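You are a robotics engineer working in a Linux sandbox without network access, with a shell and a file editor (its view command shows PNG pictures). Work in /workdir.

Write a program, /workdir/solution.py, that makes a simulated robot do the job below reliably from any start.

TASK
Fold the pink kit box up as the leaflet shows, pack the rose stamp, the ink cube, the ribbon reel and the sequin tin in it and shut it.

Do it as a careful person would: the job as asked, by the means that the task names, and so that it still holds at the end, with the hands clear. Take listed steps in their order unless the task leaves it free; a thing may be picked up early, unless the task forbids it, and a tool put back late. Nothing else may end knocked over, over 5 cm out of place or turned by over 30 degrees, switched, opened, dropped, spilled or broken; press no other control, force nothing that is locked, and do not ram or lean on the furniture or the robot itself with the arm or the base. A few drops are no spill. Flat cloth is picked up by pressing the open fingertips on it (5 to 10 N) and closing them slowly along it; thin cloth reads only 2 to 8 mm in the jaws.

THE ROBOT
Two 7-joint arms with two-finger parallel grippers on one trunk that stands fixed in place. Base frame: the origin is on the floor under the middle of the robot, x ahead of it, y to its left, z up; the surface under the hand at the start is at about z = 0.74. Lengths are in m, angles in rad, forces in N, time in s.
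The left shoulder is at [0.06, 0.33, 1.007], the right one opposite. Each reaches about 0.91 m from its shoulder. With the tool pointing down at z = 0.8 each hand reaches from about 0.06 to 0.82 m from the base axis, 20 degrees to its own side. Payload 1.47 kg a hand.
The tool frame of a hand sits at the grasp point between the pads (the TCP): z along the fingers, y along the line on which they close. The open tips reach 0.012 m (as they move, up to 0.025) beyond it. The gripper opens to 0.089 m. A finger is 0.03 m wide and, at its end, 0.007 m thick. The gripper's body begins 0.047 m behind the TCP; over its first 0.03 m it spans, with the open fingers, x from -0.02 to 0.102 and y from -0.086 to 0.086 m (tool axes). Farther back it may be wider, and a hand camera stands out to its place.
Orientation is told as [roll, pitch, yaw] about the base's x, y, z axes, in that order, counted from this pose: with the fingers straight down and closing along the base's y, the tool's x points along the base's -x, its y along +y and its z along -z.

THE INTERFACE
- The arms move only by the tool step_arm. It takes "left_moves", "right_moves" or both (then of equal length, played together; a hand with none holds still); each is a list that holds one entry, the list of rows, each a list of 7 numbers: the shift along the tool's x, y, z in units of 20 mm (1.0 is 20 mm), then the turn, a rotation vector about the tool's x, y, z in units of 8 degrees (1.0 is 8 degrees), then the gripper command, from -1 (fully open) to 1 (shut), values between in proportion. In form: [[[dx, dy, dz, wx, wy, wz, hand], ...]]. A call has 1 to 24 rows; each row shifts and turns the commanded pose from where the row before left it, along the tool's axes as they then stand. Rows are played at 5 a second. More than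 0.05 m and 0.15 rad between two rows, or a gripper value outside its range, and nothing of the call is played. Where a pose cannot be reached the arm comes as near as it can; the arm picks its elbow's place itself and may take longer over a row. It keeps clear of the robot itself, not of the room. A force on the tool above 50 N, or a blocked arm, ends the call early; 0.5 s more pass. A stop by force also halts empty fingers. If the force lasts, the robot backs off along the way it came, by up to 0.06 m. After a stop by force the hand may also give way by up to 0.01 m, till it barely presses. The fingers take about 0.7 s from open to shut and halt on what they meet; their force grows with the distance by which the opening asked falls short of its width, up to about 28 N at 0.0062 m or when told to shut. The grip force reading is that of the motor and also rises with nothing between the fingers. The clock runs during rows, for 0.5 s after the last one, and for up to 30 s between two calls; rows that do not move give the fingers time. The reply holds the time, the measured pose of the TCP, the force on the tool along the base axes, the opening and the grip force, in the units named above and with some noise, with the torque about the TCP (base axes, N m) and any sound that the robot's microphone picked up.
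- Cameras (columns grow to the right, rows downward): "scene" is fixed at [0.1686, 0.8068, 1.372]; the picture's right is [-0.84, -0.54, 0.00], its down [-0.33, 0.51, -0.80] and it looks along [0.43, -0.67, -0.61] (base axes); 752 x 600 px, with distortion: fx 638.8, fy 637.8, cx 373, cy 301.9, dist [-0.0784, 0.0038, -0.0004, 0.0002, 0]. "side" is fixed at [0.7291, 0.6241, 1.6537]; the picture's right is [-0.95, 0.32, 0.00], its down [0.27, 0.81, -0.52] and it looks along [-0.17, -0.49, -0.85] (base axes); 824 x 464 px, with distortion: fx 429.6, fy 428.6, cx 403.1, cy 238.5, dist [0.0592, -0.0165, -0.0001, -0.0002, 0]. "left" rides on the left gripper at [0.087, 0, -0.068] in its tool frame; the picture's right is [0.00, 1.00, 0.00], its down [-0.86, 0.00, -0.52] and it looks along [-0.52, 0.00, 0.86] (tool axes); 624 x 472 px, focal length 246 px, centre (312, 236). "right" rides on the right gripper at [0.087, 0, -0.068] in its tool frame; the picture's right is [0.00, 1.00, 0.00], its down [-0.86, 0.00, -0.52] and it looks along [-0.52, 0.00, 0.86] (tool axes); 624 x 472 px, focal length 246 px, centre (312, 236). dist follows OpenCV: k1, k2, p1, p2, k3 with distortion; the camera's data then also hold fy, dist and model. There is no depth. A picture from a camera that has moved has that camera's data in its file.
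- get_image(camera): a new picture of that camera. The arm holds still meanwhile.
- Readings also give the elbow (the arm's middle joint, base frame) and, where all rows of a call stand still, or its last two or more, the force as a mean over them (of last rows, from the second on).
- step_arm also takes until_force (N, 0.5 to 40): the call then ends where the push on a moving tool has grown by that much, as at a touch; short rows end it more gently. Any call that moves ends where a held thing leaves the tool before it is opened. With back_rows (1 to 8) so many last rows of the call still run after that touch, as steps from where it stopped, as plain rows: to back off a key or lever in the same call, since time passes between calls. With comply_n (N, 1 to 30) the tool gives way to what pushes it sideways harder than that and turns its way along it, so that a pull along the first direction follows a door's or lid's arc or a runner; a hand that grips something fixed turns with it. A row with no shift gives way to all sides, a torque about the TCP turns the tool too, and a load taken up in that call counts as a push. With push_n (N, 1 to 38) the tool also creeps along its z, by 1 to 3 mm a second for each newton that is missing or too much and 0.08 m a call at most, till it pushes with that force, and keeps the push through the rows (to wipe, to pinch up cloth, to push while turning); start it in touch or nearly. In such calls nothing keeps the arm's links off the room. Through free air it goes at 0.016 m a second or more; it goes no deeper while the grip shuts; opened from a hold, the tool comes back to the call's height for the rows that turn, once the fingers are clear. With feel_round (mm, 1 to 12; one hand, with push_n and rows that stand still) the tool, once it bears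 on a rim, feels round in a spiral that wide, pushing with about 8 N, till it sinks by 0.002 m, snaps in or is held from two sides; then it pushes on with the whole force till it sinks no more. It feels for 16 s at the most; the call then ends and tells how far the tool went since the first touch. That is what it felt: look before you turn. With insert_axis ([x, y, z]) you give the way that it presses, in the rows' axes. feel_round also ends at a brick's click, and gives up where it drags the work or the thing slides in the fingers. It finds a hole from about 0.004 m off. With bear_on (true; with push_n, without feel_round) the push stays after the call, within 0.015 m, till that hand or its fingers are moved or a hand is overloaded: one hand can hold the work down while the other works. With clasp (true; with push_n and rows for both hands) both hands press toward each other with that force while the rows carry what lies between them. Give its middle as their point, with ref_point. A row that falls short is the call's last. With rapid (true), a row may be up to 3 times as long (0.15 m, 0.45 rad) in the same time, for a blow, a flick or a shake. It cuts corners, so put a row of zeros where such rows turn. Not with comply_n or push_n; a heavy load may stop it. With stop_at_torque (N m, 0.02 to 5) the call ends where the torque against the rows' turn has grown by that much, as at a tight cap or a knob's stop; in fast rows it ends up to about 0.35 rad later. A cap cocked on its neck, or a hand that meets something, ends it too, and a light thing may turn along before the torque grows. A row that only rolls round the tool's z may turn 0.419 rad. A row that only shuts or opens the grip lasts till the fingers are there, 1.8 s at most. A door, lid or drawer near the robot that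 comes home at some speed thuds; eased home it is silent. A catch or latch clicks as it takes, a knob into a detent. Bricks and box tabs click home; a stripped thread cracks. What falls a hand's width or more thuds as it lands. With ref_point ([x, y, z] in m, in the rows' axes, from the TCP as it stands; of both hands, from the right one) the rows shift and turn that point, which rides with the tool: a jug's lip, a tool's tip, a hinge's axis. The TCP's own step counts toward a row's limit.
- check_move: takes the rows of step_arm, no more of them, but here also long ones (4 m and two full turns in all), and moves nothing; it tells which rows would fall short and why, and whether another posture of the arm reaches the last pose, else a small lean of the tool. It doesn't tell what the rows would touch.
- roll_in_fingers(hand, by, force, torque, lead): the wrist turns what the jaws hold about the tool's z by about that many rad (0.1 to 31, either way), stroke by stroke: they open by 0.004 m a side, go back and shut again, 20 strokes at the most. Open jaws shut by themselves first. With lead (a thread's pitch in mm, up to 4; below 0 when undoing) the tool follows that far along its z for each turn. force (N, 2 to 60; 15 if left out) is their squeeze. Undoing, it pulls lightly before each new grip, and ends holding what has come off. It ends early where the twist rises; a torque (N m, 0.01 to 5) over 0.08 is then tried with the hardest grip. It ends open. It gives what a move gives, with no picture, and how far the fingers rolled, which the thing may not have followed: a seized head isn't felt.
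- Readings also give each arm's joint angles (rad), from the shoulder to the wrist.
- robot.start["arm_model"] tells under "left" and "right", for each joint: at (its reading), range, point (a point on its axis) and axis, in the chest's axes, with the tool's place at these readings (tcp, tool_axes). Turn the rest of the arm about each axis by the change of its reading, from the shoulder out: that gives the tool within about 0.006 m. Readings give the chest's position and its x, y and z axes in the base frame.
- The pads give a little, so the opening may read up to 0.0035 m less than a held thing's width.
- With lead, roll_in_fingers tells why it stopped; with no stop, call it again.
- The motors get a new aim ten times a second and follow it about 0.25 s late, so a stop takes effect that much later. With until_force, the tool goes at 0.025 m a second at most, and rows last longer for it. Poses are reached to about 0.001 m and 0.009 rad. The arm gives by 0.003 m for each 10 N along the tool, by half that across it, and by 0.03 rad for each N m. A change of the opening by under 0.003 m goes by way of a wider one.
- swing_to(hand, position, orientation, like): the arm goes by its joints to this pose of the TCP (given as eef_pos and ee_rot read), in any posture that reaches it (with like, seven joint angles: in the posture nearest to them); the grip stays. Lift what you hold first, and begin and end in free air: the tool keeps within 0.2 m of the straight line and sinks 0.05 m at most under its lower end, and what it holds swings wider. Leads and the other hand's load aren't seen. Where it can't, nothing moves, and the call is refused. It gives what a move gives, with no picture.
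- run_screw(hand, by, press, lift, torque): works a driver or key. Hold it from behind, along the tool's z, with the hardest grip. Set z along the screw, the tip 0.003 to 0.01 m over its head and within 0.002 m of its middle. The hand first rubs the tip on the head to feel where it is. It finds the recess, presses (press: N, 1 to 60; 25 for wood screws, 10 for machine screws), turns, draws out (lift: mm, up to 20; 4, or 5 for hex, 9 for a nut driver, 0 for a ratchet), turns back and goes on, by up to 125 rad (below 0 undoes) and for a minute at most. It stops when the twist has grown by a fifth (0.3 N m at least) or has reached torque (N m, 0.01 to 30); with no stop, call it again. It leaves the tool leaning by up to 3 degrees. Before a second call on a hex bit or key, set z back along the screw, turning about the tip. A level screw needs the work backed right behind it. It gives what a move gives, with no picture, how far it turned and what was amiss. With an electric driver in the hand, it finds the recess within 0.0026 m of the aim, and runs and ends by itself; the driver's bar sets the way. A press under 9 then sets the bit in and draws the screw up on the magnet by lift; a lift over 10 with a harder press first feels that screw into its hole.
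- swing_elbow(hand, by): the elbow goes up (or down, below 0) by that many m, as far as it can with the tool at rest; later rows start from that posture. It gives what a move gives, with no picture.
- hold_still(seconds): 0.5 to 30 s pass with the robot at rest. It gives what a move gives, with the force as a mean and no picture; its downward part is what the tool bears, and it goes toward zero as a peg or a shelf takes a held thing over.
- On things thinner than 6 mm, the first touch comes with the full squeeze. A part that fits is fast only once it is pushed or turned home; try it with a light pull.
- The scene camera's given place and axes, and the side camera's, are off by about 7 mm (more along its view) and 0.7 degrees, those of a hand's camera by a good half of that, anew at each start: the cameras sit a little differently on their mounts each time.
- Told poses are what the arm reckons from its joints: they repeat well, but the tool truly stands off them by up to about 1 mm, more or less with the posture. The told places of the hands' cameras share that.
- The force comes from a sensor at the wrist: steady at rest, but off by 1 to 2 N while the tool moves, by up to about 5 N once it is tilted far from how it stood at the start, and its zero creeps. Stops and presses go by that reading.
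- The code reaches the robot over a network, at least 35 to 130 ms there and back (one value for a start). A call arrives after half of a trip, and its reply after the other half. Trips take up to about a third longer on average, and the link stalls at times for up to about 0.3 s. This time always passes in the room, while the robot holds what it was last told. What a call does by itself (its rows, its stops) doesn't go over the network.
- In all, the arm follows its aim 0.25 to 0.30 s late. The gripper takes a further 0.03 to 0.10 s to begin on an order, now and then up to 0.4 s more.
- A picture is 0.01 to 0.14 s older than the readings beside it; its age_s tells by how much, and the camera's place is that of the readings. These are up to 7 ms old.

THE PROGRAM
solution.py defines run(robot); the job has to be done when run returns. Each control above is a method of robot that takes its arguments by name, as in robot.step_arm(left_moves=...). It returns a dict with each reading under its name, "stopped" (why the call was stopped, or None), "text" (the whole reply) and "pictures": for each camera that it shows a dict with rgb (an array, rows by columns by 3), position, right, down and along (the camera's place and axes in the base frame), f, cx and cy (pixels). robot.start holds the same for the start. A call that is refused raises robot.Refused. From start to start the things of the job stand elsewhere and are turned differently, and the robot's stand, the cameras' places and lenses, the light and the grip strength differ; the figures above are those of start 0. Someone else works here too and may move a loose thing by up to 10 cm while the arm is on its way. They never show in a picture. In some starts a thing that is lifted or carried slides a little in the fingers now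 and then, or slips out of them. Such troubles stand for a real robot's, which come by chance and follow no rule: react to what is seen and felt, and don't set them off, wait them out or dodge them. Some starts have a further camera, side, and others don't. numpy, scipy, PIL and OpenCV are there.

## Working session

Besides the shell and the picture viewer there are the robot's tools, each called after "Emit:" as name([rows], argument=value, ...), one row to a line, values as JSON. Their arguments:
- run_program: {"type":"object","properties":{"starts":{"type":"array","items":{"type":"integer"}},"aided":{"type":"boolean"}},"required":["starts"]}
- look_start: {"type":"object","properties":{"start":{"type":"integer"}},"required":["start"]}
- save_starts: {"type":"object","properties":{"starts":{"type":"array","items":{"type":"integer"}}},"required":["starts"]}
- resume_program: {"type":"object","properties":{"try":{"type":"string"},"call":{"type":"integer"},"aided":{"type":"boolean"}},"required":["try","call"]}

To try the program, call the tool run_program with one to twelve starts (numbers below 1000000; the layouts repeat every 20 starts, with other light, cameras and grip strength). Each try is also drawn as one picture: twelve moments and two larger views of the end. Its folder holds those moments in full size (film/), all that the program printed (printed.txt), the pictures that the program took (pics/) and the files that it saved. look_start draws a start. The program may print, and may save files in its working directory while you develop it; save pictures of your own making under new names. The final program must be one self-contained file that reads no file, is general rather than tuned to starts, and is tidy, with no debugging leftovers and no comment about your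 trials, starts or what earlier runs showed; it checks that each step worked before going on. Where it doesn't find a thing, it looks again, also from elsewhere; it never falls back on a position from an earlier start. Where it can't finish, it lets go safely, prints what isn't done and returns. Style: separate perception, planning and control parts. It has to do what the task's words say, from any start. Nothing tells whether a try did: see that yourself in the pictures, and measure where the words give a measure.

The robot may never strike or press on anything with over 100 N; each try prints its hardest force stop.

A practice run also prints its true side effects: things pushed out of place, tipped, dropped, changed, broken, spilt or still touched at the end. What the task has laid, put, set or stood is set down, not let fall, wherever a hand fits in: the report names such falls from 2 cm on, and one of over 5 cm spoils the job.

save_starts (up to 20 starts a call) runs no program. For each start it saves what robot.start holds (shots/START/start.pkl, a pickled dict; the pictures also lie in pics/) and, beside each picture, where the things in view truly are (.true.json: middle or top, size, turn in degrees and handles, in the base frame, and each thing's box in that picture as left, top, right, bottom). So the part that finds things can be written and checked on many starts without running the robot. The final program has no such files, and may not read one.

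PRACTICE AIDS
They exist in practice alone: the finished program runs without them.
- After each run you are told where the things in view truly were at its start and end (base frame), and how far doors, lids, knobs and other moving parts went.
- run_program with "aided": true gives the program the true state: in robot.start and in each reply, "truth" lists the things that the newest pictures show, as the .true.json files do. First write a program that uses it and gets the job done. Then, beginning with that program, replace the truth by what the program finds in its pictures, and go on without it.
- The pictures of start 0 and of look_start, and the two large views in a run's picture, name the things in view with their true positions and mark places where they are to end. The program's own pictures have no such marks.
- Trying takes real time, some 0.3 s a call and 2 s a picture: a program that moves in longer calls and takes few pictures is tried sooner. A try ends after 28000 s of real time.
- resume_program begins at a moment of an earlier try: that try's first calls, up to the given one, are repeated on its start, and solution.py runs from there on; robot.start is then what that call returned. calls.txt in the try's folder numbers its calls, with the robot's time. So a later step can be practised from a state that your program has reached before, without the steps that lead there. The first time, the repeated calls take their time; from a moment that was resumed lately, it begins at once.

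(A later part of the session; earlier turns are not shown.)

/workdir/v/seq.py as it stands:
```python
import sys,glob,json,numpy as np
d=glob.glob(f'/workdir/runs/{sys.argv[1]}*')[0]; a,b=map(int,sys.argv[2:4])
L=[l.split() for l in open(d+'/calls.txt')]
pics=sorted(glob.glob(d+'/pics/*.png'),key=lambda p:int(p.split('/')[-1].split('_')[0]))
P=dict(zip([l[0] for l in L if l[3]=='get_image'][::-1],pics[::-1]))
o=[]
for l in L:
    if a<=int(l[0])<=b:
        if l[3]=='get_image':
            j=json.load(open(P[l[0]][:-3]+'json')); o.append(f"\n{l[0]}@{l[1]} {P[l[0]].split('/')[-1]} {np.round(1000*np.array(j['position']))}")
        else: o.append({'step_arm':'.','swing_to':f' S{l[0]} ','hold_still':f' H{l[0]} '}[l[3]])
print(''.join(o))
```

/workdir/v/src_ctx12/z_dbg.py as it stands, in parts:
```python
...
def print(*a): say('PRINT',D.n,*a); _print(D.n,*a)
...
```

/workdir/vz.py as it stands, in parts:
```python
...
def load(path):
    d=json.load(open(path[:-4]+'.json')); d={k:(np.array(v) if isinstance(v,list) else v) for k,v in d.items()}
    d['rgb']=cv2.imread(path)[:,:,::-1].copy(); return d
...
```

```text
truly, parts that move: pink kit box left side turns from 90 (shut) to 0 (open) degrees: 0 at the start, 0 to 145.9 on the way, 89.2 at the end; pink kit box left front ear turns from 90 (shut) to 0 (open) degrees: -0 at the start, -27.3 to 158.6 on the way, 89.6 at the end; pink kit box lid turns from 90 (shut) to 0 (open) degrees: -0 at the start, -0.4 to 91.1 on the way, 91.1 at the end; pink kit box lid flap turns from 90 (shut) to 0 (open) degrees: 0 at the start, 0 to 118.5 on the way, 88.3 at the end; pink kit box left lid wing turns from 90 (shut) to 0 (open) degrees: 0 at the start, 0 to 150.4 on the way, 89.9 at the end; pink kit box right lid wing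 turns from 90 (shut) to 0 (open) degrees: 0 at the start, 0 to 153.5 on the way, 91.7 at the end; pink kit box left back ear turns from 90 (shut) to 0 (open) degrees: 0 at the start, -27.2 to 159.1 on the way, 89.5 at the end; pink kit box back wall turns from 90 (shut) to 0 (open) degrees: -0 at the start, -0.2 to 90.5 on the way, 88.5 at the end
The box is folded, packed and shut.

start 224: the program ran to its end; ended at 1059 s after 640 calls; force stops 0; side effects: none; picture: runs/076_start224/film.png
truly, at the start (base frame, m): pink kit box middle [0.485, 0.034, 0.741], turned -11.0 degrees; rose stamp middle [0.511, -0.24, 0.751], turned -14.0 degrees; pink kit box inside top [0.486, 0.036, 0.743], turned -11.0 degrees; ink cube middle [0.436, 0.46, 0.75], turned 132.0 degrees; ribbon reel middle [0.581, -0.342, 0.75], turned -125.0 degrees; sequin tin middle [0.359, 0.307, 0.751], turned -141.0 degrees; pink kit box wall top middle [0.458, -0.107, 0.741], turned to -0.0 degrees (shut 90.0, open 0.0); pink kit box front wall middle [0.463, -0.079, 0.741], turned to -0.0 degrees (shut 90.0, open 0.0); pink kit box inner wall middle [0.452, -0.135, 0.741], turned to -0.0 degrees (shut 90.0, open 0.0); pink kit box left back ear middle [0.4, 0.167, 0.741], turned to 0.0 degrees (shut 90.0, open 0.0); pink kit box left lid wing middle [0.432, 0.277, 0.741], turned to 0.0 degrees (shut 90.0, open 0.0); pink kit box left front ear middle [0.356, -0.058, 0.741], turned to -0.0 degrees (shut 90.0, open 0.0); pink kit box back wall middle [0.508, 0.147, 0.741], turned to -0.0 degrees (shut 90.0, open 0.0); pink kit box right front ear middle [0.571, -0.1, 0.741], turned to -0.0 degrees (shut 90.0, open 0.0); pink kit box lid middle [0.529, 0.254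, 0.741], turned to 0.0 degrees (shut 90.0, open 0.0); pink kit box left side middle [0.378, 0.055, 0.741], turned to 0.0 degrees (shut 90.0, open 0.0)
truly, at the end (base frame, m): pink kit box middle [0.396, -0.013, 0.741], turned -1.0 degrees; rose stamp middle [0.431, -0.044, 0.754], turned -1.0 degrees; pink kit box inside top [0.396, -0.012, 0.743], turned -1.0 degrees; ink cube middle [0.357, 0.023, 0.753], turned 89.0 degrees; ribbon reel middle [0.358, -0.04, 0.753], turned -126.0 degrees; sequin tin middle [0.427, 0.018, 0.754], turned -142.0 degrees; pink kit box wall top middle [0.395, -0.099, 0.793], turned to 85.5 degrees (shut 90.0, open 0.0); pink kit box front wall middle [0.395, -0.103, 0.767], turned to 89.5 degrees (shut 90.0, open 0.0); pink kit box inner wall middle [0.395, -0.095, 0.768], turned to 93.6 degrees (shut 90.0, open 0.0); pink kit box lid flap middle [0.395, -0.092, 0.772], turned to 88.8 degrees (shut 90.0, open 0.0); pink kit box right front ear middle [0.45, -0.1, 0.767], turned to 89.6 degrees (shut 90.0, open 0.0); pink kit box left front ear middle [0.34, -0.099, 0.767], turned to 89.6 degrees (shut 90.0, open 0.0); pink kit box back wall middle [0.397, 0.076, 0.767], turned to 88.8 degrees (shut 90.0, open 0.0); pink kit box right back ear middle [0.453, 0.072, 0.767], turned to 89.5 degrees (shut 90.0, open 0.0); pink kit box left back ear middle [0.341, 0.073, 0.767], turned to 89.5 degrees (shut 90.0, open 0.0); pink kit box lid middle [0.396, -0.007, 0.793], turned to 91.1 degrees (shut 90.0, open 0.0)
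truly, parts that move: pink kit box wall top turns from 90 (shut) to 0 (open) degrees: -0 at the start, -0.8 to 92.6 on the way, 85.5 at the end; pink kit box front wall turns from 90 (shut) to 0 (open) degrees: -0 at the start, -0.1 to 90.8 on the way, 89.5 at the end; pink kit box inner wall turns from 90 (shut) to 0 (open) degrees: -0 at the start, -0 to 100 on the way, 93.6 at the end; pink kit box left back ear turns from 90 (shut) to 0 (open) degrees: 0 at the start, -27.9 to 159.6 on the way, 89.5 at the end; pink kit box left lid wing turns from 90 (shut) to 0 (open) degrees: 0 at the start, 0 to 150.5 on the way, 89.9 at the end; pink kit box left front ear turns from 90 (shut) to 0 (open) degrees: -0 at the start, -28 to 159 on the way, 89.6 at the end; pink kit box back wall turns from 90 (shut) to 0 (open) degrees: -0 at the start, -0.2 to 90.5 on the way, 88.8 at the end; pink kit box right front ear turns from 90 (shut) to 0 (open) degrees: -0 at the start, -27.9 to 159 on the way, 89.6 at the end
The box is folded, packed and shut.

start 226: the program ran to its end; ended at 933 s after 548 calls; force stops 0; side effects: none; picture: runs/076_start226/film.png
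truly, at the start (base frame, m): pink kit box middle [0.549, -0.084, 0.741], turned 15.0 degrees; rose stamp middle [0.443, -0.316, 0.751], turned 130.0 degrees; pink kit box inside top [0.549, -0.082, 0.743], turned 15.0 degrees; ink cube middle [0.606, 0.311, 0.75], turned -13.0 degrees; ribbon reel middle [0.774, -0.345, 0.75], turned 152.0 degrees; sequin tin middle [0.542, 0.454, 0.751], turned 177.0 degrees; pink kit box left side middle [0.443, -0.113, 0.741], turned to 0.0 degrees (shut 90.0, open 0.0); pink kit box left front ear middle [0.473, -0.224, 0.741], turned to -0.0 degrees (shut 90.0, open 0.0); pink kit box lid middle [0.491, 0.132, 0.741], turned to 0.0 degrees (shut 90.0, open 0.0); pink kit box left lid wing middle [0.394, 0.11, 0.741], turned to 0.0 degrees (shut 90.0, open 0.0); pink kit box front wall middle [0.579, -0.195, 0.741], turned to -0.0 degrees (shut 90.0, open 0.0); pink kit box lid flap middle [0.463, 0.234, 0.741], turned to 0.0 degrees (shut 90.0, open 0.0); pink kit box wall top middle [0.586, -0.223, 0.741], turned to -0.0 degrees (shut 90.0, open 0.0); pink kit box back wall middle [0.519, 0.027, 0.741], turned to -0.0 degrees (shut 90.0, open 0.0); pink kit box left back ear middle [0.414, -0.002, 0.741], turned to 0.0 degrees (shut 90.0, open 0.0); pink kit box inner wall middle [0.594, -0.25, 0.741], turned to 0.0 degrees (shut 90.0, open 0.0)
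truly, at the end (base frame, m): pink kit box middle [0.449, -0.083, 0.741], turned 0.0 degrees; rose stamp middle [0.483, -0.111, 0.754], turned -180.0 degrees; pink kit box inside top [0.449, -0.081, 0.743], turned 0.0 degrees; ink cube middle [0.408, -0.046, 0.753], turned -89.0 degrees; ribbon reel middle [0.411, -0.11, 0.753], turned 153.0 degrees; sequin tin middle [0.483, -0.049, 0.754], turned 177.0 degrees; pink kit box wall top middle [0.45, -0.169, 0.793], turned to 83.9 degrees (shut 90.0, open 0.0); pink kit box front wall middle [0.45, -0.172, 0.767], turned to 89.5 degrees (shut 90.0, open 0.0); pink kit box lid flap middle [0.45, -0.161, 0.773], turned to 88.6 degrees (shut 90.0, open 0.0); pink kit box inner wall middle [0.45, -0.165, 0.768], turned to 95.4 degrees (shut 90.0, open 0.0); pink kit box left front ear middle [0.395, -0.169, 0.767], turned to 89.6 degrees (shut 90.0, open 0.0); pink kit box right front ear middle [0.505, -0.168, 0.767], turned to 89.6 degrees (shut 90.0, open 0.0); pink kit box lid middle [0.449, -0.077, 0.793], turned to 91.1 degrees (shut 90.0, open 0.0); pink kit box left lid wing middle [0.37, -0.081, 0.773], turned to 91.9 degrees (shut 90.0, open 0.0); pink kit box right lid wing middle [0.527, -0.079, 0.773], turned to 94.2 degrees (shut 90.0, open 0.0); pink kit box left side middle [0.365, -0.084, 0.767], turned to 89.2 degrees (shut 90.0, open 0.0)
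truly, parts that move: pink kit box left side turns from 90 (shut) to 0 (open) degrees: 0 at the start, 0 to 146.7 on the way, 89.2 at the end; pink kit box left front ear turns from 90 (shut) to 0 (open) degrees: -0 at the start, -27.9 to 159.7 on the way, 89.6 at the end; pink kit box lid turns from 90 (shut) to 0 (open) degrees: 0 at the start, -0.4 to 91.1 on the way, 91.1 at the end; pink kit box left lid wing turns from 90 (shut) to 0 (open) degrees: 0 at the start, 0 to 153.7 on the way, 91.9 at the end; pink kit box front wall turns from 90 (shut) to 0 (open) degrees: -0 at the start, -0.1 to 90.8 on the way, 89.5 at the end; pink kit box lid flap turns from 90 (shut) to 0 (open) degrees: 0 at the start, 0 to 117.3 on the way, 88.6 at the end; pink kit box wall top turns from 90 (shut) to 0 (open) degrees: -0 at the start, -0.8 to 92.7 on the way, 83.9 at the end; pink kit box back wall turns from 90 (shut) to 0 (open) degrees: -0 at the start, -0.2 to 90.5 on the way, 88.5 at the end
The box is folded, packed and shut.

start 228: the program ran to its end; ended at 941 s after 527 calls; force stops 0; side effects: none; picture: runs/076_start228/film.png
truly, at the start (base frame, m): pink kit box middle [0.475, -0.056, 0.741], turned -7.0 degrees; rose stamp middle [0.708, -0.248, 0.751], turned 102.0 degrees; pink kit box inside top [0.476, -0.055, 0.743], turned -7.0 degrees; ink cube middle [0.623, 0.3, 0.75], turned -83.0 degrees; ribbon reel middle [0.424, -0.424, 0.75], turned -178.0 degrees; sequin tin middle [0.642, 0.032, 0.751], turned 64.0 degrees; pink kit box inner wall middle [0.454, -0.227, 0.741], turned to 0.0 degrees (shut 90.0, open 0.0); pink kit box wall top middle [0.458, -0.199, 0.741], turned to -0.0 degrees (shut 90.0, open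 0.0); pink kit box front wall middle [0.461, -0.17, 0.741], turned to -0.0 degrees (shut 90.0, open 0.0); pink kit box left lid wing middle [0.405, 0.182, 0.741], turned to 0.0 degrees (shut 90.0, open 0.0); pink kit box lid middle [0.503, 0.166, 0.741], turned to 0.0 degrees (shut 90.0, open 0.0); pink kit box right front ear middle [0.57, -0.184, 0.741], turned to -0.0 degrees (shut 90.0, open 0.0); pink kit box left back ear middle [0.381, 0.071, 0.741], turned to 0.0 degrees (shut 90.0, open 0.0); pink kit box back wall middle [0.49, 0.058, 0.741], turned to -0.0 degrees (shut 90.0, open 0.0); pink kit box lid flap middle [0.516, 0.27, 0.741], turned to 0.0 degrees (shut 90.0, open 0.0); pink kit box left front ear middle [0.353, -0.157, 0.741], turned to -0.0 degrees (shut 90.0, open 0.0)
truly, at the end (base frame, m): pink kit box middle [0.395, -0.064, 0.741], turned 0.0 degrees; rose stamp middle [0.429, -0.095, 0.754], turned 180.0 degrees; pink kit box inside top [0.395, -0.062, 0.743], turned 0.0 degrees; ink cube middle [0.35, -0.029, 0.753], turned -89.0 degrees; ribbon reel middle [0.356, -0.092, 0.753], turned -178.0 degrees; sequin tin middle [0.432, -0.032, 0.754], turned 123.0 degrees; pink kit box wall top middle [0.395, -0.15, 0.793], turned to 84.8 degrees (shut 90.0, open 0.0); pink kit box front wall middle [0.395, -0.153, 0.767], turned to 89.5 degrees (shut 90.0, open 0.0); pink kit box lid flap middle [0.395, -0.142, 0.772], turned to 88.9 degrees (shut 90.0, open 0.0); pink kit box inner wall middle [0.395, -0.146, 0.768], turned to 94.4 degrees (shut 90.0, open 0.0); pink kit box right front ear middle [0.45, -0.15, 0.767], turned to 89.6 degrees (shut 90.0, open 0.0); pink kit box left front ear middle [0.34, -0.149, 0.767], turned to 89.6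 degrees (shut 90.0, open 0.0); wild rose die middle [0.454, 0.543, 0.776], turned -65.0 degrees; pink kit box lid middle [0.395, -0.058, 0.793], turned to 91.0 degrees (shut 90.0, open 0.0); heart die middle [0.529, 0.545, 0.776], turned -117.0 degrees; pink kit box right lid wing middle [0.474, -0.062, 0.773], turned to 93.6 degrees (shut 90.0, open 0.0)
truly, parts that move: pink kit box inner wall turns from 90 (shut) to 0 (open) degrees: 0 at the start, 0 to 100.6 on the way, 94.4 at the end; pink kit box wall top turns from 90 (shut) to 0 (open) degrees: -0 at the start, -0.8 to 92.8 on the way, 84.8 at the end; pink kit box front wall turns from 90 (shut) to 0 (open) degrees: -0 at the start, -0.1 to 90.9 on the way, 89.5 at the end; pink kit box left lid wing turns from 90 (shut) to 0 (open) degrees: 0 at the start, 0 to 150 on the way, 89.6 at the end; pink kit box lid turns from 90 (shut) to 0 (open) degrees: 0 at the start, -0.5 to 91 on the way, 91 at the end; pink kit box right front ear turns from 90 (shut) to 0 (open) degrees: -0 at the start, -27.9 to 158.2 on the way, 89.6 at the end; pink kit box left back ear turns from 90 (shut) to 0 (open) degrees: 0 at the start, -27.9 to 159.2 on the way, 89.5 at the end; pink kit box back wall turns from 90 (shut) to 0 (open) degrees: -0 at the start, -0.2 to 90.5 on the way, 88.7 at the end
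The box is folded, packed and shut.

start 234: the program ran to its end; ended at 1117 s after 721 calls; force stops 0; side effects: none; picture: runs/076_start234/film.png
truly, at the start (base frame, m): pink kit box middle [0.579, 0.024, 0.741], turned -20.0 degrees; rose stamp middle [0.666, -0.245, 0.751], turned 63.0 degrees; pink kit box inside top [0.58, 0.026, 0.743], turned -20.0 degrees; ink cube middle [0.687, 0.43, 0.75], turned -151.0 degrees; ribbon reel middle [0.505, -0.288, 0.75], turned 51.0 degrees; sequin tin middle [0.504, 0.466, 0.751], turned -116.0 degrees; pink kit box left back ear middle [0.516, 0.169, 0.741], turned to 0.0 degrees (shut 90.0, open 0.0); pink kit box left front ear middle [0.437, -0.046, 0.741], turned to -0.0 degrees (shut 90.0, open 0.0); pink kit box left side middle [0.476, 0.062, 0.741], turned to 0.0 degrees (shut 90.0, open 0.0); pink kit box left lid wing middle [0.564, 0.272, 0.741], turned to 0.0 degrees (shut 90.0, open 0.0); pink kit box inner wall middle [0.52, -0.137, 0.741], turned to -0.0 degrees (shut 90.0, open 0.0); pink kit box wall top middle [0.53, -0.111, 0.741], turned to -0.0 degrees (shut 90.0, open 0.0); pink kit box front wall middle [0.54, -0.084, 0.741], turned to -0.0 degrees (shut 90.0, open 0.0); pink kit box back wall middle [0.619, 0.132, 0.741], turned to -0.0 degrees (shut 90.0, open 0.0); pink kit box lid middle [0.657, 0.235, 0.741], turned to 0.0 degrees (shut 90.0, open 0.0); pink kit box right front ear middle [0.643, -0.121, 0.741], turned to -0.0 degrees (shut 90.0, open 0.0)
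truly, at the end (base frame, m): pink kit box middle [0.499, -0.012, 0.741], turned 0.0 degrees; rose stamp middle [0.534, -0.041, 0.754], turned -1.0 degrees; pink kit box inside top [0.499, -0.01, 0.743], turned 0.0 degrees; ink cube middle [0.457, 0.027, 0.753], turned 179.0 degrees; ribbon reel middle [0.458, -0.037, 0.753], turned 50.0 degrees; sequin tin middle [0.535, 0.021, 0.754], turned -117.0 degrees; pink kit box wall top middle [0.498, -0.098, 0.793], turned to 88.1 degrees (shut 90.0, open 0.0); pink kit box front wall middle [0.498, -0.101, 0.767], turned to 89.4 degrees (shut 90.0, open 0.0); pink kit box lid flap middle [0.498, -0.09, 0.772], turned to 89.3 degrees (shut 90.0, open 0.0); pink kit box inner wall middle [0.498, -0.094, 0.768], turned to 91.1 degrees (shut 90.0, open 0.0); pink kit box right front ear middle [0.553, -0.098, 0.767], turned to 89.6 degrees (shut 90.0, open 0.0); pink kit box left front ear middle [0.443, -0.097, 0.767], turned to 89.6 degrees (shut 90.0, open 0.0); pink kit box back wall middle [0.5, 0.078, 0.767], turned to 89.2 degrees (shut 90.0, open 0.0); pink kit box left back ear middle [0.444, 0.075, 0.767], turned to 89.5 degrees (shut 90.0, open 0.0); pink kit box right back ear middle [0.555, 0.074, 0.767], turned to 89.5 degrees (shut 90.0, open 0.0); pink kit box lid middle [0.499, -0.006, 0.793], turned to 90.7 degrees (shut 90.0, open 0.0)
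truly, parts that move: pink kit box left back ear turns from 90 (shut) to 0 (open) degrees: 0 at the start, -27.9 to 159 on the way, 89.5 at the end; pink kit box left front ear turns from 90 (shut) to 0 (open) degrees: -0 at the start, -27.9 to 159.4 on the way, 89.6 at the end; pink kit box left side turns from 90 (shut) to 0 (open) degrees: 0 at the start, 0 to 146.4 on the way, 89.2 at the end; pink kit box left lid wing turns from 90 (shut) to 0 (open) degrees: 0 at the start, 0 to 148.6 on the way, 88.7 at the end; pink kit box inner wall turns from 90 (shut) to 0 (open) degrees: -0 at the start, -0 to 100.4 on the way, 91.1 at the end; pink kit box wall top turns from 90 (shut) to 0 (open) degrees: -0 at the start, -0.8 to 97.2 on the way, 88.1 at the end; pink kit box front wall turns from 90 (shut) to 0 (open) degrees: -0 at the start, -0.1 to 90.9 on the way, 89.4 at the end; pink kit box back wall turns from 90 (shut) to 0 (open) degrees: -0 at the start, -0.2 to 90.5 on the way, 89.2 at the end
The box is folded, packed and shut.

start 235: the program ran to its end; ended at 1154 s after 678 calls; force stops 0; side effects: none; picture: runs/076_start235/film.png
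truly, at the start (base frame, m): pink kit box middle [0.497, 0.007, 0.741], turned -16.0 degrees; rose stamp middle [0.668, -0.41, 0.751], turned 106.0 degrees; pink kit box inside top [0.498, 0.009, 0.743], turned -16.0 degrees; ink cube middle [0.62, 0.405, 0.75], turned -169.0 degrees; ribbon reel middle [0.455, -0.281, 0.75], turned 141.0 degrees; sequin tin middle [0.562, 0.425, 0.751], turned 178.0 degrees; pink kit box left lid wing middle [0.467, 0.253, 0.741], turned to 0.0 degrees (shut 90.0, open 0.0); pink kit box wall top middle [0.456, -0.131, 0.741], turned to -0.0 degrees (shut 90.0, open 0.0); pink kit box inner wall middle [0.448, -0.158, 0.741], turned to -0.0 degrees (shut 90.0, open 0.0); pink kit box front wall middle [0.465, -0.103, 0.741], turned to -0.0 degrees (shut 90.0, open 0.0); pink kit box lid middle [0.561, 0.222, 0.741], turned to 0.0 degrees (shut 90.0, open 0.0); pink kit box left back ear middle [0.425, 0.148, 0.741], turned to 0.0 degrees (shut 90.0, open 0.0); pink kit box back wall middle [0.53, 0.117, 0.741], turned to -0.0 degrees (shut 90.0, open 0.0); pink kit box left front ear middle [0.36, -0.072, 0.741], turned to -0.0 degrees (shut 90.0, open 0.0); pink kit box right front ear middle [0.57, -0.134, 0.741], turned to -0.0 degrees (shut 90.0, open 0.0); pink kit box lid flap middle [0.591, 0.323, 0.741], turned to 0.0 degrees (shut 90.0, open 0.0)
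truly, at the end (base frame, m): pink kit box middle [0.45, -0.014, 0.741], turned -1.0 degrees; rose stamp middle [0.482, -0.043, 0.754], turned 179.0 degrees; pink kit box inside top [0.45, -0.013, 0.743], turned -1.0 degrees; ink cube middle [0.406, 0.023, 0.753], turned 179.0 degrees; ribbon reel middle [0.413, -0.041, 0.753], turned 139.0 degrees; sequin tin middle [0.485, 0.019, 0.754], turned -155.0 degrees; pink kit box wall top middle [0.449, -0.1, 0.793], turned to 89.0 degrees (shut 90.0, open 0.0); pink kit box front wall middle [0.448, -0.104, 0.767], turned to 89.4 degrees (shut 90.0, open 0.0); pink kit box lid flap middle [0.449, -0.093, 0.772], turned to 88.5 degrees (shut 90.0, open 0.0); pink kit box inner wall middle [0.449, -0.097, 0.767], turned to 90.2 degrees (shut 90.0, open 0.0); pink kit box right front ear middle [0.504, -0.101, 0.767], turned to 89.6 degrees (shut 90.0, open 0.0); pink kit box left front ear middle [0.393, -0.099, 0.767], turned to 89.6 degrees (shut 90.0, open 0.0); pink kit box back wall middle [0.451, 0.075, 0.767], turned to 88.5 degrees (shut 90.0, open 0.0); pink kit box left back ear middle [0.395, 0.072, 0.767], turned to 89.5 degrees (shut 90.0, open 0.0); pink kit box right back ear middle [0.507, 0.071, 0.767], turned to 89.5 degrees (shut 90.0, open 0.0); pink kit box lid middle [0.45, -0.008, 0.793], turned to 91.3 degrees (shut 90.0, open 0.0)
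truly, parts that move: pink kit box left lid wing turns from 90 (shut) to 0 (open) degrees: 0 at the start, 0 to 152.7 on the way, 91 at the end; pink kit box wall top turns from 90 (shut) to 0 (open) degrees: -0 at the start, -0.8 to 97.3 on the way, 89 at the end; pink kit box inner wall turns from 90 (shut) to 0 (open) degrees: -0 at the start, -0 to 100.5 on the way, 90.2 at the end; pink kit box front wall turns from 90 (shut) to 0 (open) degrees: -0 at the start, -0.1 to 90.8 on the way, 89.4 at the end; pink kit box lid turns from 90 (shut) to 0 (open) degrees: 0 at the start, -0.5 to 91.8 on the way, 91.3 at the end; pink kit box left back ear turns from 90 (shut) to 0 (open) degrees: 0 at the start, -27.9 to 158.6 on the way, 89.5 at the end; pink kit box back wall turns from 90 (shut) to 0 (open) degrees: -0 at the start, -0.2 to 90.5 on the way, 88.5 at the end; pink kit box left front ear turns from 90 (shut) to 0 (open) degrees: -0 at the start, -27.9 to 158.9 on the way, 89.6 at the end
Could not pack the sequin tin: stopped in row 14 (left hand): the held thing left the tool; the commanded pose is now the measured one
The box is folded, packed and shut.

start 237: the program ran to its end; ended at 941 s after 518 calls; force stops 0; side effects: none; picture: runs/076_start237/film.png
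truly, at the start (base frame, m): pink kit box middle [0.567, -0.015, 0.741], turned -174.0 degrees; rose stamp middle [0.541, -0.428, 0.751], turned 18.0 degrees; pink kit box inside top [0.568, -0.017, 0.743], turned -174.0 degrees; ink cube middle [0.54, 0.239, 0.75], turned 62.0 degrees; ribbon reel middle [0.455, -0.435, 0.75], turned -65.0 degrees; sequin tin middle [0.557, 0.35, 0.751], turned -29.0 degrees; pink kit box right lid wing middle [0.492, -0.252, 0.741], turned to 0.0 degrees (shut 90.0, open 0.0); pink kit box right front ear middle [0.447, 0.088, 0.741], turned to -0.0 degrees (shut 90.0, open 0.0); pink kit box wall top middle [0.553, 0.128, 0.741], turned to -0.0 degrees (shut 90.0, open 0.0); pink kit box front wall middle [0.556, 0.099, 0.741], turned to -0.0 degrees (shut 90.0, open 0.0); pink kit box inner wall middle [0.55, 0.156, 0.741], turned to 0.0 degrees (shut 90.0, open 0.0); pink kit box right back ear middle [0.47, -0.14, 0.741], turned to 0.0 degrees (shut 90.0, open 0.0); pink kit box lid middle [0.591, -0.238, 0.741], turned to 0.0 degrees (shut 90.0, open 0.0); pink kit box right side middle [0.458, -0.026, 0.741], turned to 0.0 degrees (shut 90.0, open 0.0); pink kit box lid flap middle [0.601, -0.342, 0.741], turned to 0.0 degrees (shut 90.0, open 0.0); pink kit box back wall middle [0.579, -0.129, 0.741], turned to -0.0 degrees (shut 90.0, open 0.0)
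truly, at the end (base frame, m): pink kit box middle [0.445, 0.015, 0.741], turned 180.0 degrees; rose stamp middle [0.478, 0.045, 0.754], turned -1.0 degrees; pink kit box inside top [0.445, 0.013, 0.743], turned 180.0 degrees; ink cube middle [0.401, -0.02, 0.753], turned 90.0 degrees; ribbon reel middle [0.406, 0.041, 0.753], turned -65.0 degrees; sequin tin middle [0.481, -0.016, 0.754], turned -28.0 degrees; pink kit box wall top middle [0.445, 0.101, 0.793], turned to 85.7 degrees (shut 90.0, open 0.0); pink kit box front wall middle [0.445, 0.104, 0.767], turned to 89.5 degrees (shut 90.0, open 0.0); wild rose die middle [0.504, 0.543, 0.776], turned -65.0 degrees; pink kit box inner wall middle [0.445, 0.097, 0.768], turned to 93.5 degrees (shut 90.0, open 0.0); pink kit box lid flap middle [0.445, 0.093, 0.772], turned to 88.3 degrees (shut 90.0, open 0.0); pink kit box left front ear middle [0.5, 0.1, 0.767], turned to 89.6 degrees (shut 90.0, open 0.0); pink kit box right front ear middle [0.39, 0.101, 0.767], turned to 89.6 degrees (shut 90.0, open 0.0); pink kit box back wall middle [0.444, -0.075, 0.767], turned to 88.3 degrees (shut 90.0, open 0.0); heart die middle [0.579, 0.545, 0.776], turned -117.0 degrees; pink kit box left back ear middle [0.5, -0.071, 0.767], turned to 89.5 degrees (shut 90.0, open 0.0)
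truly, parts that move: pink kit box right lid wing turns from 90 (shut) to 0 (open) degrees: 0 at the start, 0 to 153.6 on the way, 91.8 at the end; pink kit box right front ear turns from 90 (shut) to 0 (open) degrees: -0 at the start, -27.9 to 158.5 on the way, 89.6 at the end; pink kit box wall top turns from 90 (shut) to 0 (open) degrees: -0 at the start, -0.9 to 96.8 on the way, 85.7 at the end; pink kit box front wall turns from 90 (shut) to 0 (open) degrees: -0 at the start, -0.1 to 90.9 on the way, 89.5 at the end; pink kit box inner wall turns from 90 (shut) to 0 (open) degrees: 0 at the start, 0 to 99.8 on the way, 93.5 at the end; pink kit box right back ear turns from 90 (shut) to 0 (open) degrees: 0 at the start, -27.9 to 158.9 on the way, 89.5 at the end; pink kit box lid turns from 90 (shut) to 0 (open) degrees: 0 at the start, -0.4 to 91.5 on the way, 91.5 at the end; pink kit box right side turns from 90 (shut) to 0 (open) degrees: 0 at the start, 0 to 146.7 on the way, 89.2 at the end
The box is folded, packed and shut.

start 238: the program ran to its end; ended at 1009 s after 596 calls; force stops 0; side effects: none; picture: runs/076_start238/film.png
truly, at the start (base frame, m): pink kit box middle [0.65, -0.005, 0.741], turned 23.0 degrees; rose stamp middle [0.516, -0.282, 0.751], turned 89.0 degrees; pink kit box inside top [0.649, -0.004, 0.743], turned 23.0 degrees; ink cube middle [0.536, 0.461, 0.75], turned 1.0 degrees; ribbon reel middle [0.665, -0.284, 0.75], turned 167.0 degrees; sequin tin middle [0.647, 0.465, 0.751], turned 98.0 degrees; pink kit box left lid wing middle [0.47, 0.166, 0.741], turned to 0.0 degrees (shut 90.0, open 0.0); pink kit box lid flap middle [0.522, 0.298, 0.741], turned to 0.0 degrees (shut 90.0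, open 0.0); pink kit box lid middle [0.563, 0.201, 0.741], turned to 0.0 degrees (shut 90.0, open 0.0); pink kit box left side middle [0.549, -0.048, 0.741], turned to 0.0 degrees (shut 90.0, open 0.0); pink kit box left front ear middle [0.594, -0.154, 0.741], turned to -0.0 degrees (shut 90.0, open 0.0); pink kit box left back ear middle [0.504, 0.057, 0.741], turned to 0.0 degrees (shut 90.0, open 0.0); pink kit box right lid wing middle [0.653, 0.243, 0.741], turned to 0.0 degrees (shut 90.0, open 0.0); pink kit box back wall middle [0.605, 0.1, 0.741], turned to -0.0 degrees (shut 90.0, open 0.0); pink kit box front wall middle [0.694, -0.111, 0.741], turned to -0.0 degrees (shut 90.0, open 0.0); pink kit box right back ear middle [0.706, 0.143, 0.741], turned to 0.0 degrees (shut 90.0, open 0.0)
truly, at the end (base frame, m): pink kit box middle [0.544, -0.014, 0.741], turned 0.0 degrees; rose stamp middle [0.576, -0.043, 0.754], turned 0.0 degrees; pink kit box inside top [0.544, -0.012, 0.743], turned 0.0 degrees; ink cube middle [0.503, 0.022, 0.753], turned 0.0 degrees; ribbon reel middle [0.506, -0.04, 0.753], turned 167.0 degrees; sequin tin middle [0.579, 0.021, 0.754], turned 98.0 degrees; pink kit box wall top middle [0.543, -0.1, 0.793], turned to 83.7 degrees (shut 90.0, open 0.0); pink kit box front wall middle [0.543, -0.103, 0.767], turned to 89.5 degrees (shut 90.0, open 0.0); pink kit box inner wall middle [0.543, -0.096, 0.768], turned to 95.8 degrees (shut 90.0, open 0.0); pink kit box lid flap middle [0.543, -0.092, 0.772], turned to 87.9 degrees (shut 90.0, open 0.0); pink kit box right front ear middle [0.598, -0.1, 0.767], turned to 89.6 degrees (shut 90.0, open 0.0); pink kit box left front ear middle [0.488, -0.1, 0.767], turned to 89.6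 degrees (shut 90.0, open 0.0); pink kit box back wall middle [0.544, 0.076, 0.767], turned to 88.2 degrees (shut 90.0, open 0.0); pink kit box right back ear middle [0.6, 0.072, 0.767], turned to 89.5 degrees (shut 90.0, open 0.0); pink kit box left back ear middle [0.488, 0.072, 0.767], turned to 89.5 degrees (shut 90.0, open 0.0); pink kit box lid middle [0.544, -0.007, 0.793], turned to 91.5 degrees (shut 90.0, open 0.0)
truly, parts that move: pink kit box left lid wing turns from 90 (shut) to 0 (open) degrees: 0 at the start, 0 to 148.7 on the way, 88.7 at the end; pink kit box lid flap turns from 90 (shut) to 0 (open) degrees: 0 at the start, 0 to 118.6 on the way, 87.9 at the end; pink kit box lid turns from 90 (shut) to 0 (open) degrees: 0 at the start, -0.5 to 91.6 on the way, 91.5 at the end; pink kit box left side turns from 90 (shut) to 0 (open) degrees: 0 at the start, 0 to 144.5 on the way, 89.2 at the end; pink kit box left front ear turns from 90 (shut) to 0 (open) degrees: -0 at the start, -23.2 to 157.7 on the way, 89.6 at the end; pink kit box left back ear turns from 90 (shut) to 0 (open) degrees: 0 at the start, -23.2 to 159.5 on the way, 89.5 at the end; pink kit box right lid wing turns from 90 (shut) to 0 (open) degrees: 0 at the start, 0 to 151.7 on the way, 90.6 at the end; pink kit box back wall turns from 90 (shut) to 0 (open) degrees: -0 at the start, -0.2 to 90.5 on the way, 88.2 at the end
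The box is folded, packed and shut.
```

```bash
cd /workdir && cat > v/ends.py <<'EOF'
import glob,cv2,numpy as np,sys
T=[]
for d in sorted(glob.glob(f'/workdir/runs/{sys.argv[1]}*')):
    im=cv2.imread(sorted(glob.glob(d+'/film/*.png'))[-1]); im=cv2.resize(im,(376,300),interpolation=cv2.INTER_AREA)
    p=sorted(glob.glob(d+'/pics/*.png'),key=lambda p:int(p.split('/')[-1].split('_')[0]))[-1]
    h=cv2.resize(cv2.imread(p),(376,284),interpolation=cv2.INTER_AREA)
    cv2.putText(im,d[-3:],(5,22),0,0.8,(0,255,255),2); T.append(np.vstack([im,h]))
cv2.imwrite('/workdir/v/a.png',np.vstack([np.hstack(T[:5]),np.hstack(T[5:10])]))
EOF
./py v/ends.py 076; ./py v/seq.py 076_start235 545 650
```

```text
......................... S570 ... S574 
575@968.7 628_left.png [ 374.  278. 1050.]
576@968.9 629_right.png [ 373. -277. 1050.].......
584@978.1 637_left.png [ 524.  277. 1050.]
585@978.4 638_right.png [ 523. -276. 1050.]...... S592 
593@989.2 646_left.png [ 448.  406. 1050.]
594@989.5 647_right.png [ 448. -406. 1050.]......
601@1002.7 655_left.png [681. 318. 883.].....
607@1016.0 661_left.png [574.  23. 903.]
608@1016.2 662_right.png [ 449. -407. 1051.].....
614@1025.3 668_left.png [573.  22. 916.].............
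628@1047.5 682_left.png [ 449.  407. 1049.]
629@1047.7 683_right.png [510. -26. 950.]..........
640@1064.1 695_left.png [545. 351. 949.]
641@1064.3 696_right.png [ 447. -289.  828.].........
```

View /workdir/v/a.png

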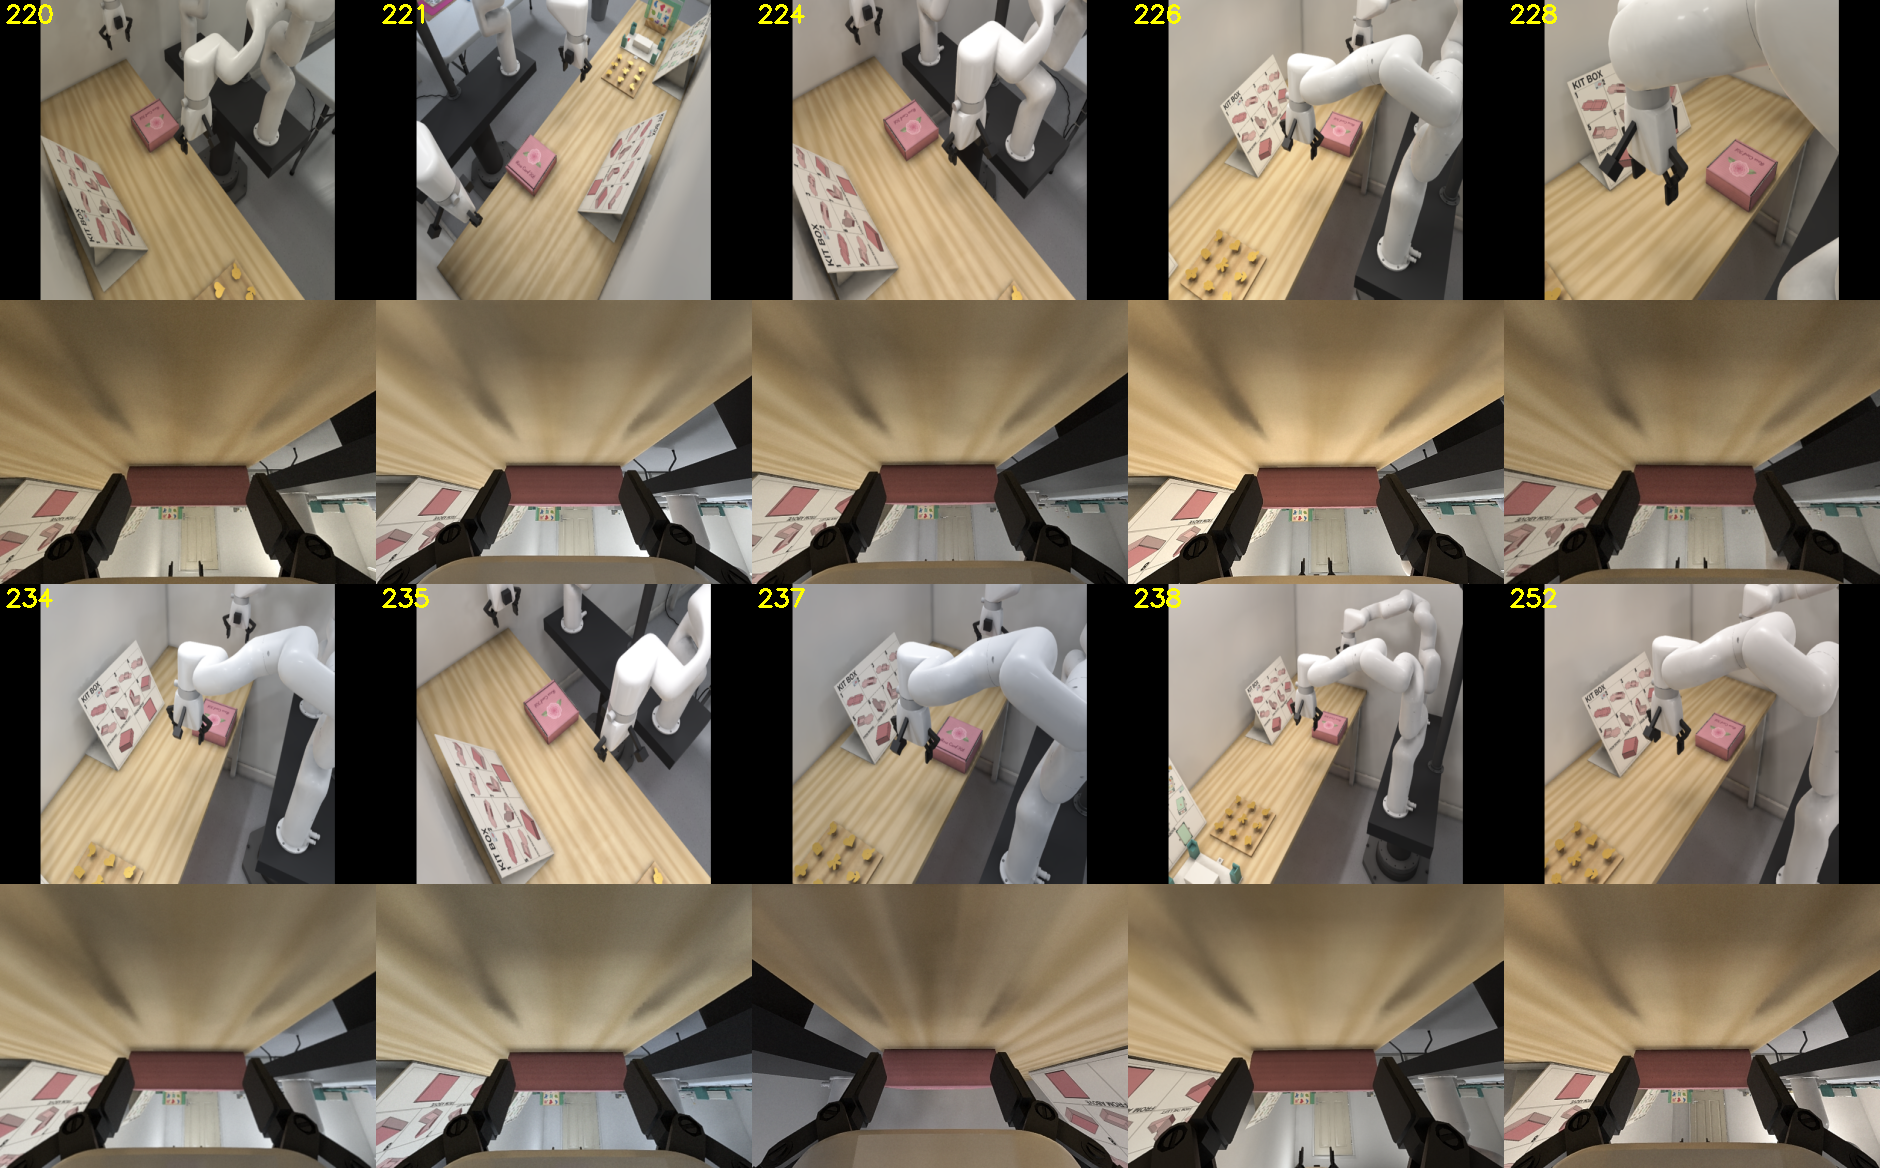

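```bash
cd /workdir && ls v/*.png *.png 2>/dev/null | head -30; cat > v/leaf.py <<'EOF'
import glob,cv2,numpy as np,json
best=[]
for p in glob.glob('/workdir/runs/076_start22[068]/pics/*.png')+glob.glob('/workdir/shots/*/pics/*s[ci]*.png'):
    j=json.load(open(p[:-3]+'json')); 
    if 'shots' not in p: continue
    pos=np.array(j['position']); c=np.array([0.75,0,0.87]); d=c-pos; r=np.linalg.norm(d)
    best.append((j['f']/r*max(0,d@np.array([.94,0,-.34])/r)**.5*(d@np.array(j['along'])/r>.93),p))
print(sorted(best)[-4:])
p=sorted(best)[-1][1]; im=cv2.imread(p); cv2.imwrite('/workdir/v/a.png',cv2.resize(im,None,fx=1.7,fy=1.7,interpolation=cv2.INTER_CUBIC))
EOF
./py v/leaf.py
```

```text
v/a.png
v/all.png
v/b.png
v/leaf.png
v/o.png
[(np.float64(551.160130835425), '/workdir/shots/515/pics/000_scene.png'), (np.float64(553.545200508242), '/workdir/shots/11/pics/000_scene.png'), (np.float64(569.949133620294), '/workdir/shots/516/pics/000_scene.png'), (np.float64(576.4455017344849), '/workdir/shots/13/pics/000_scene.png')]
```

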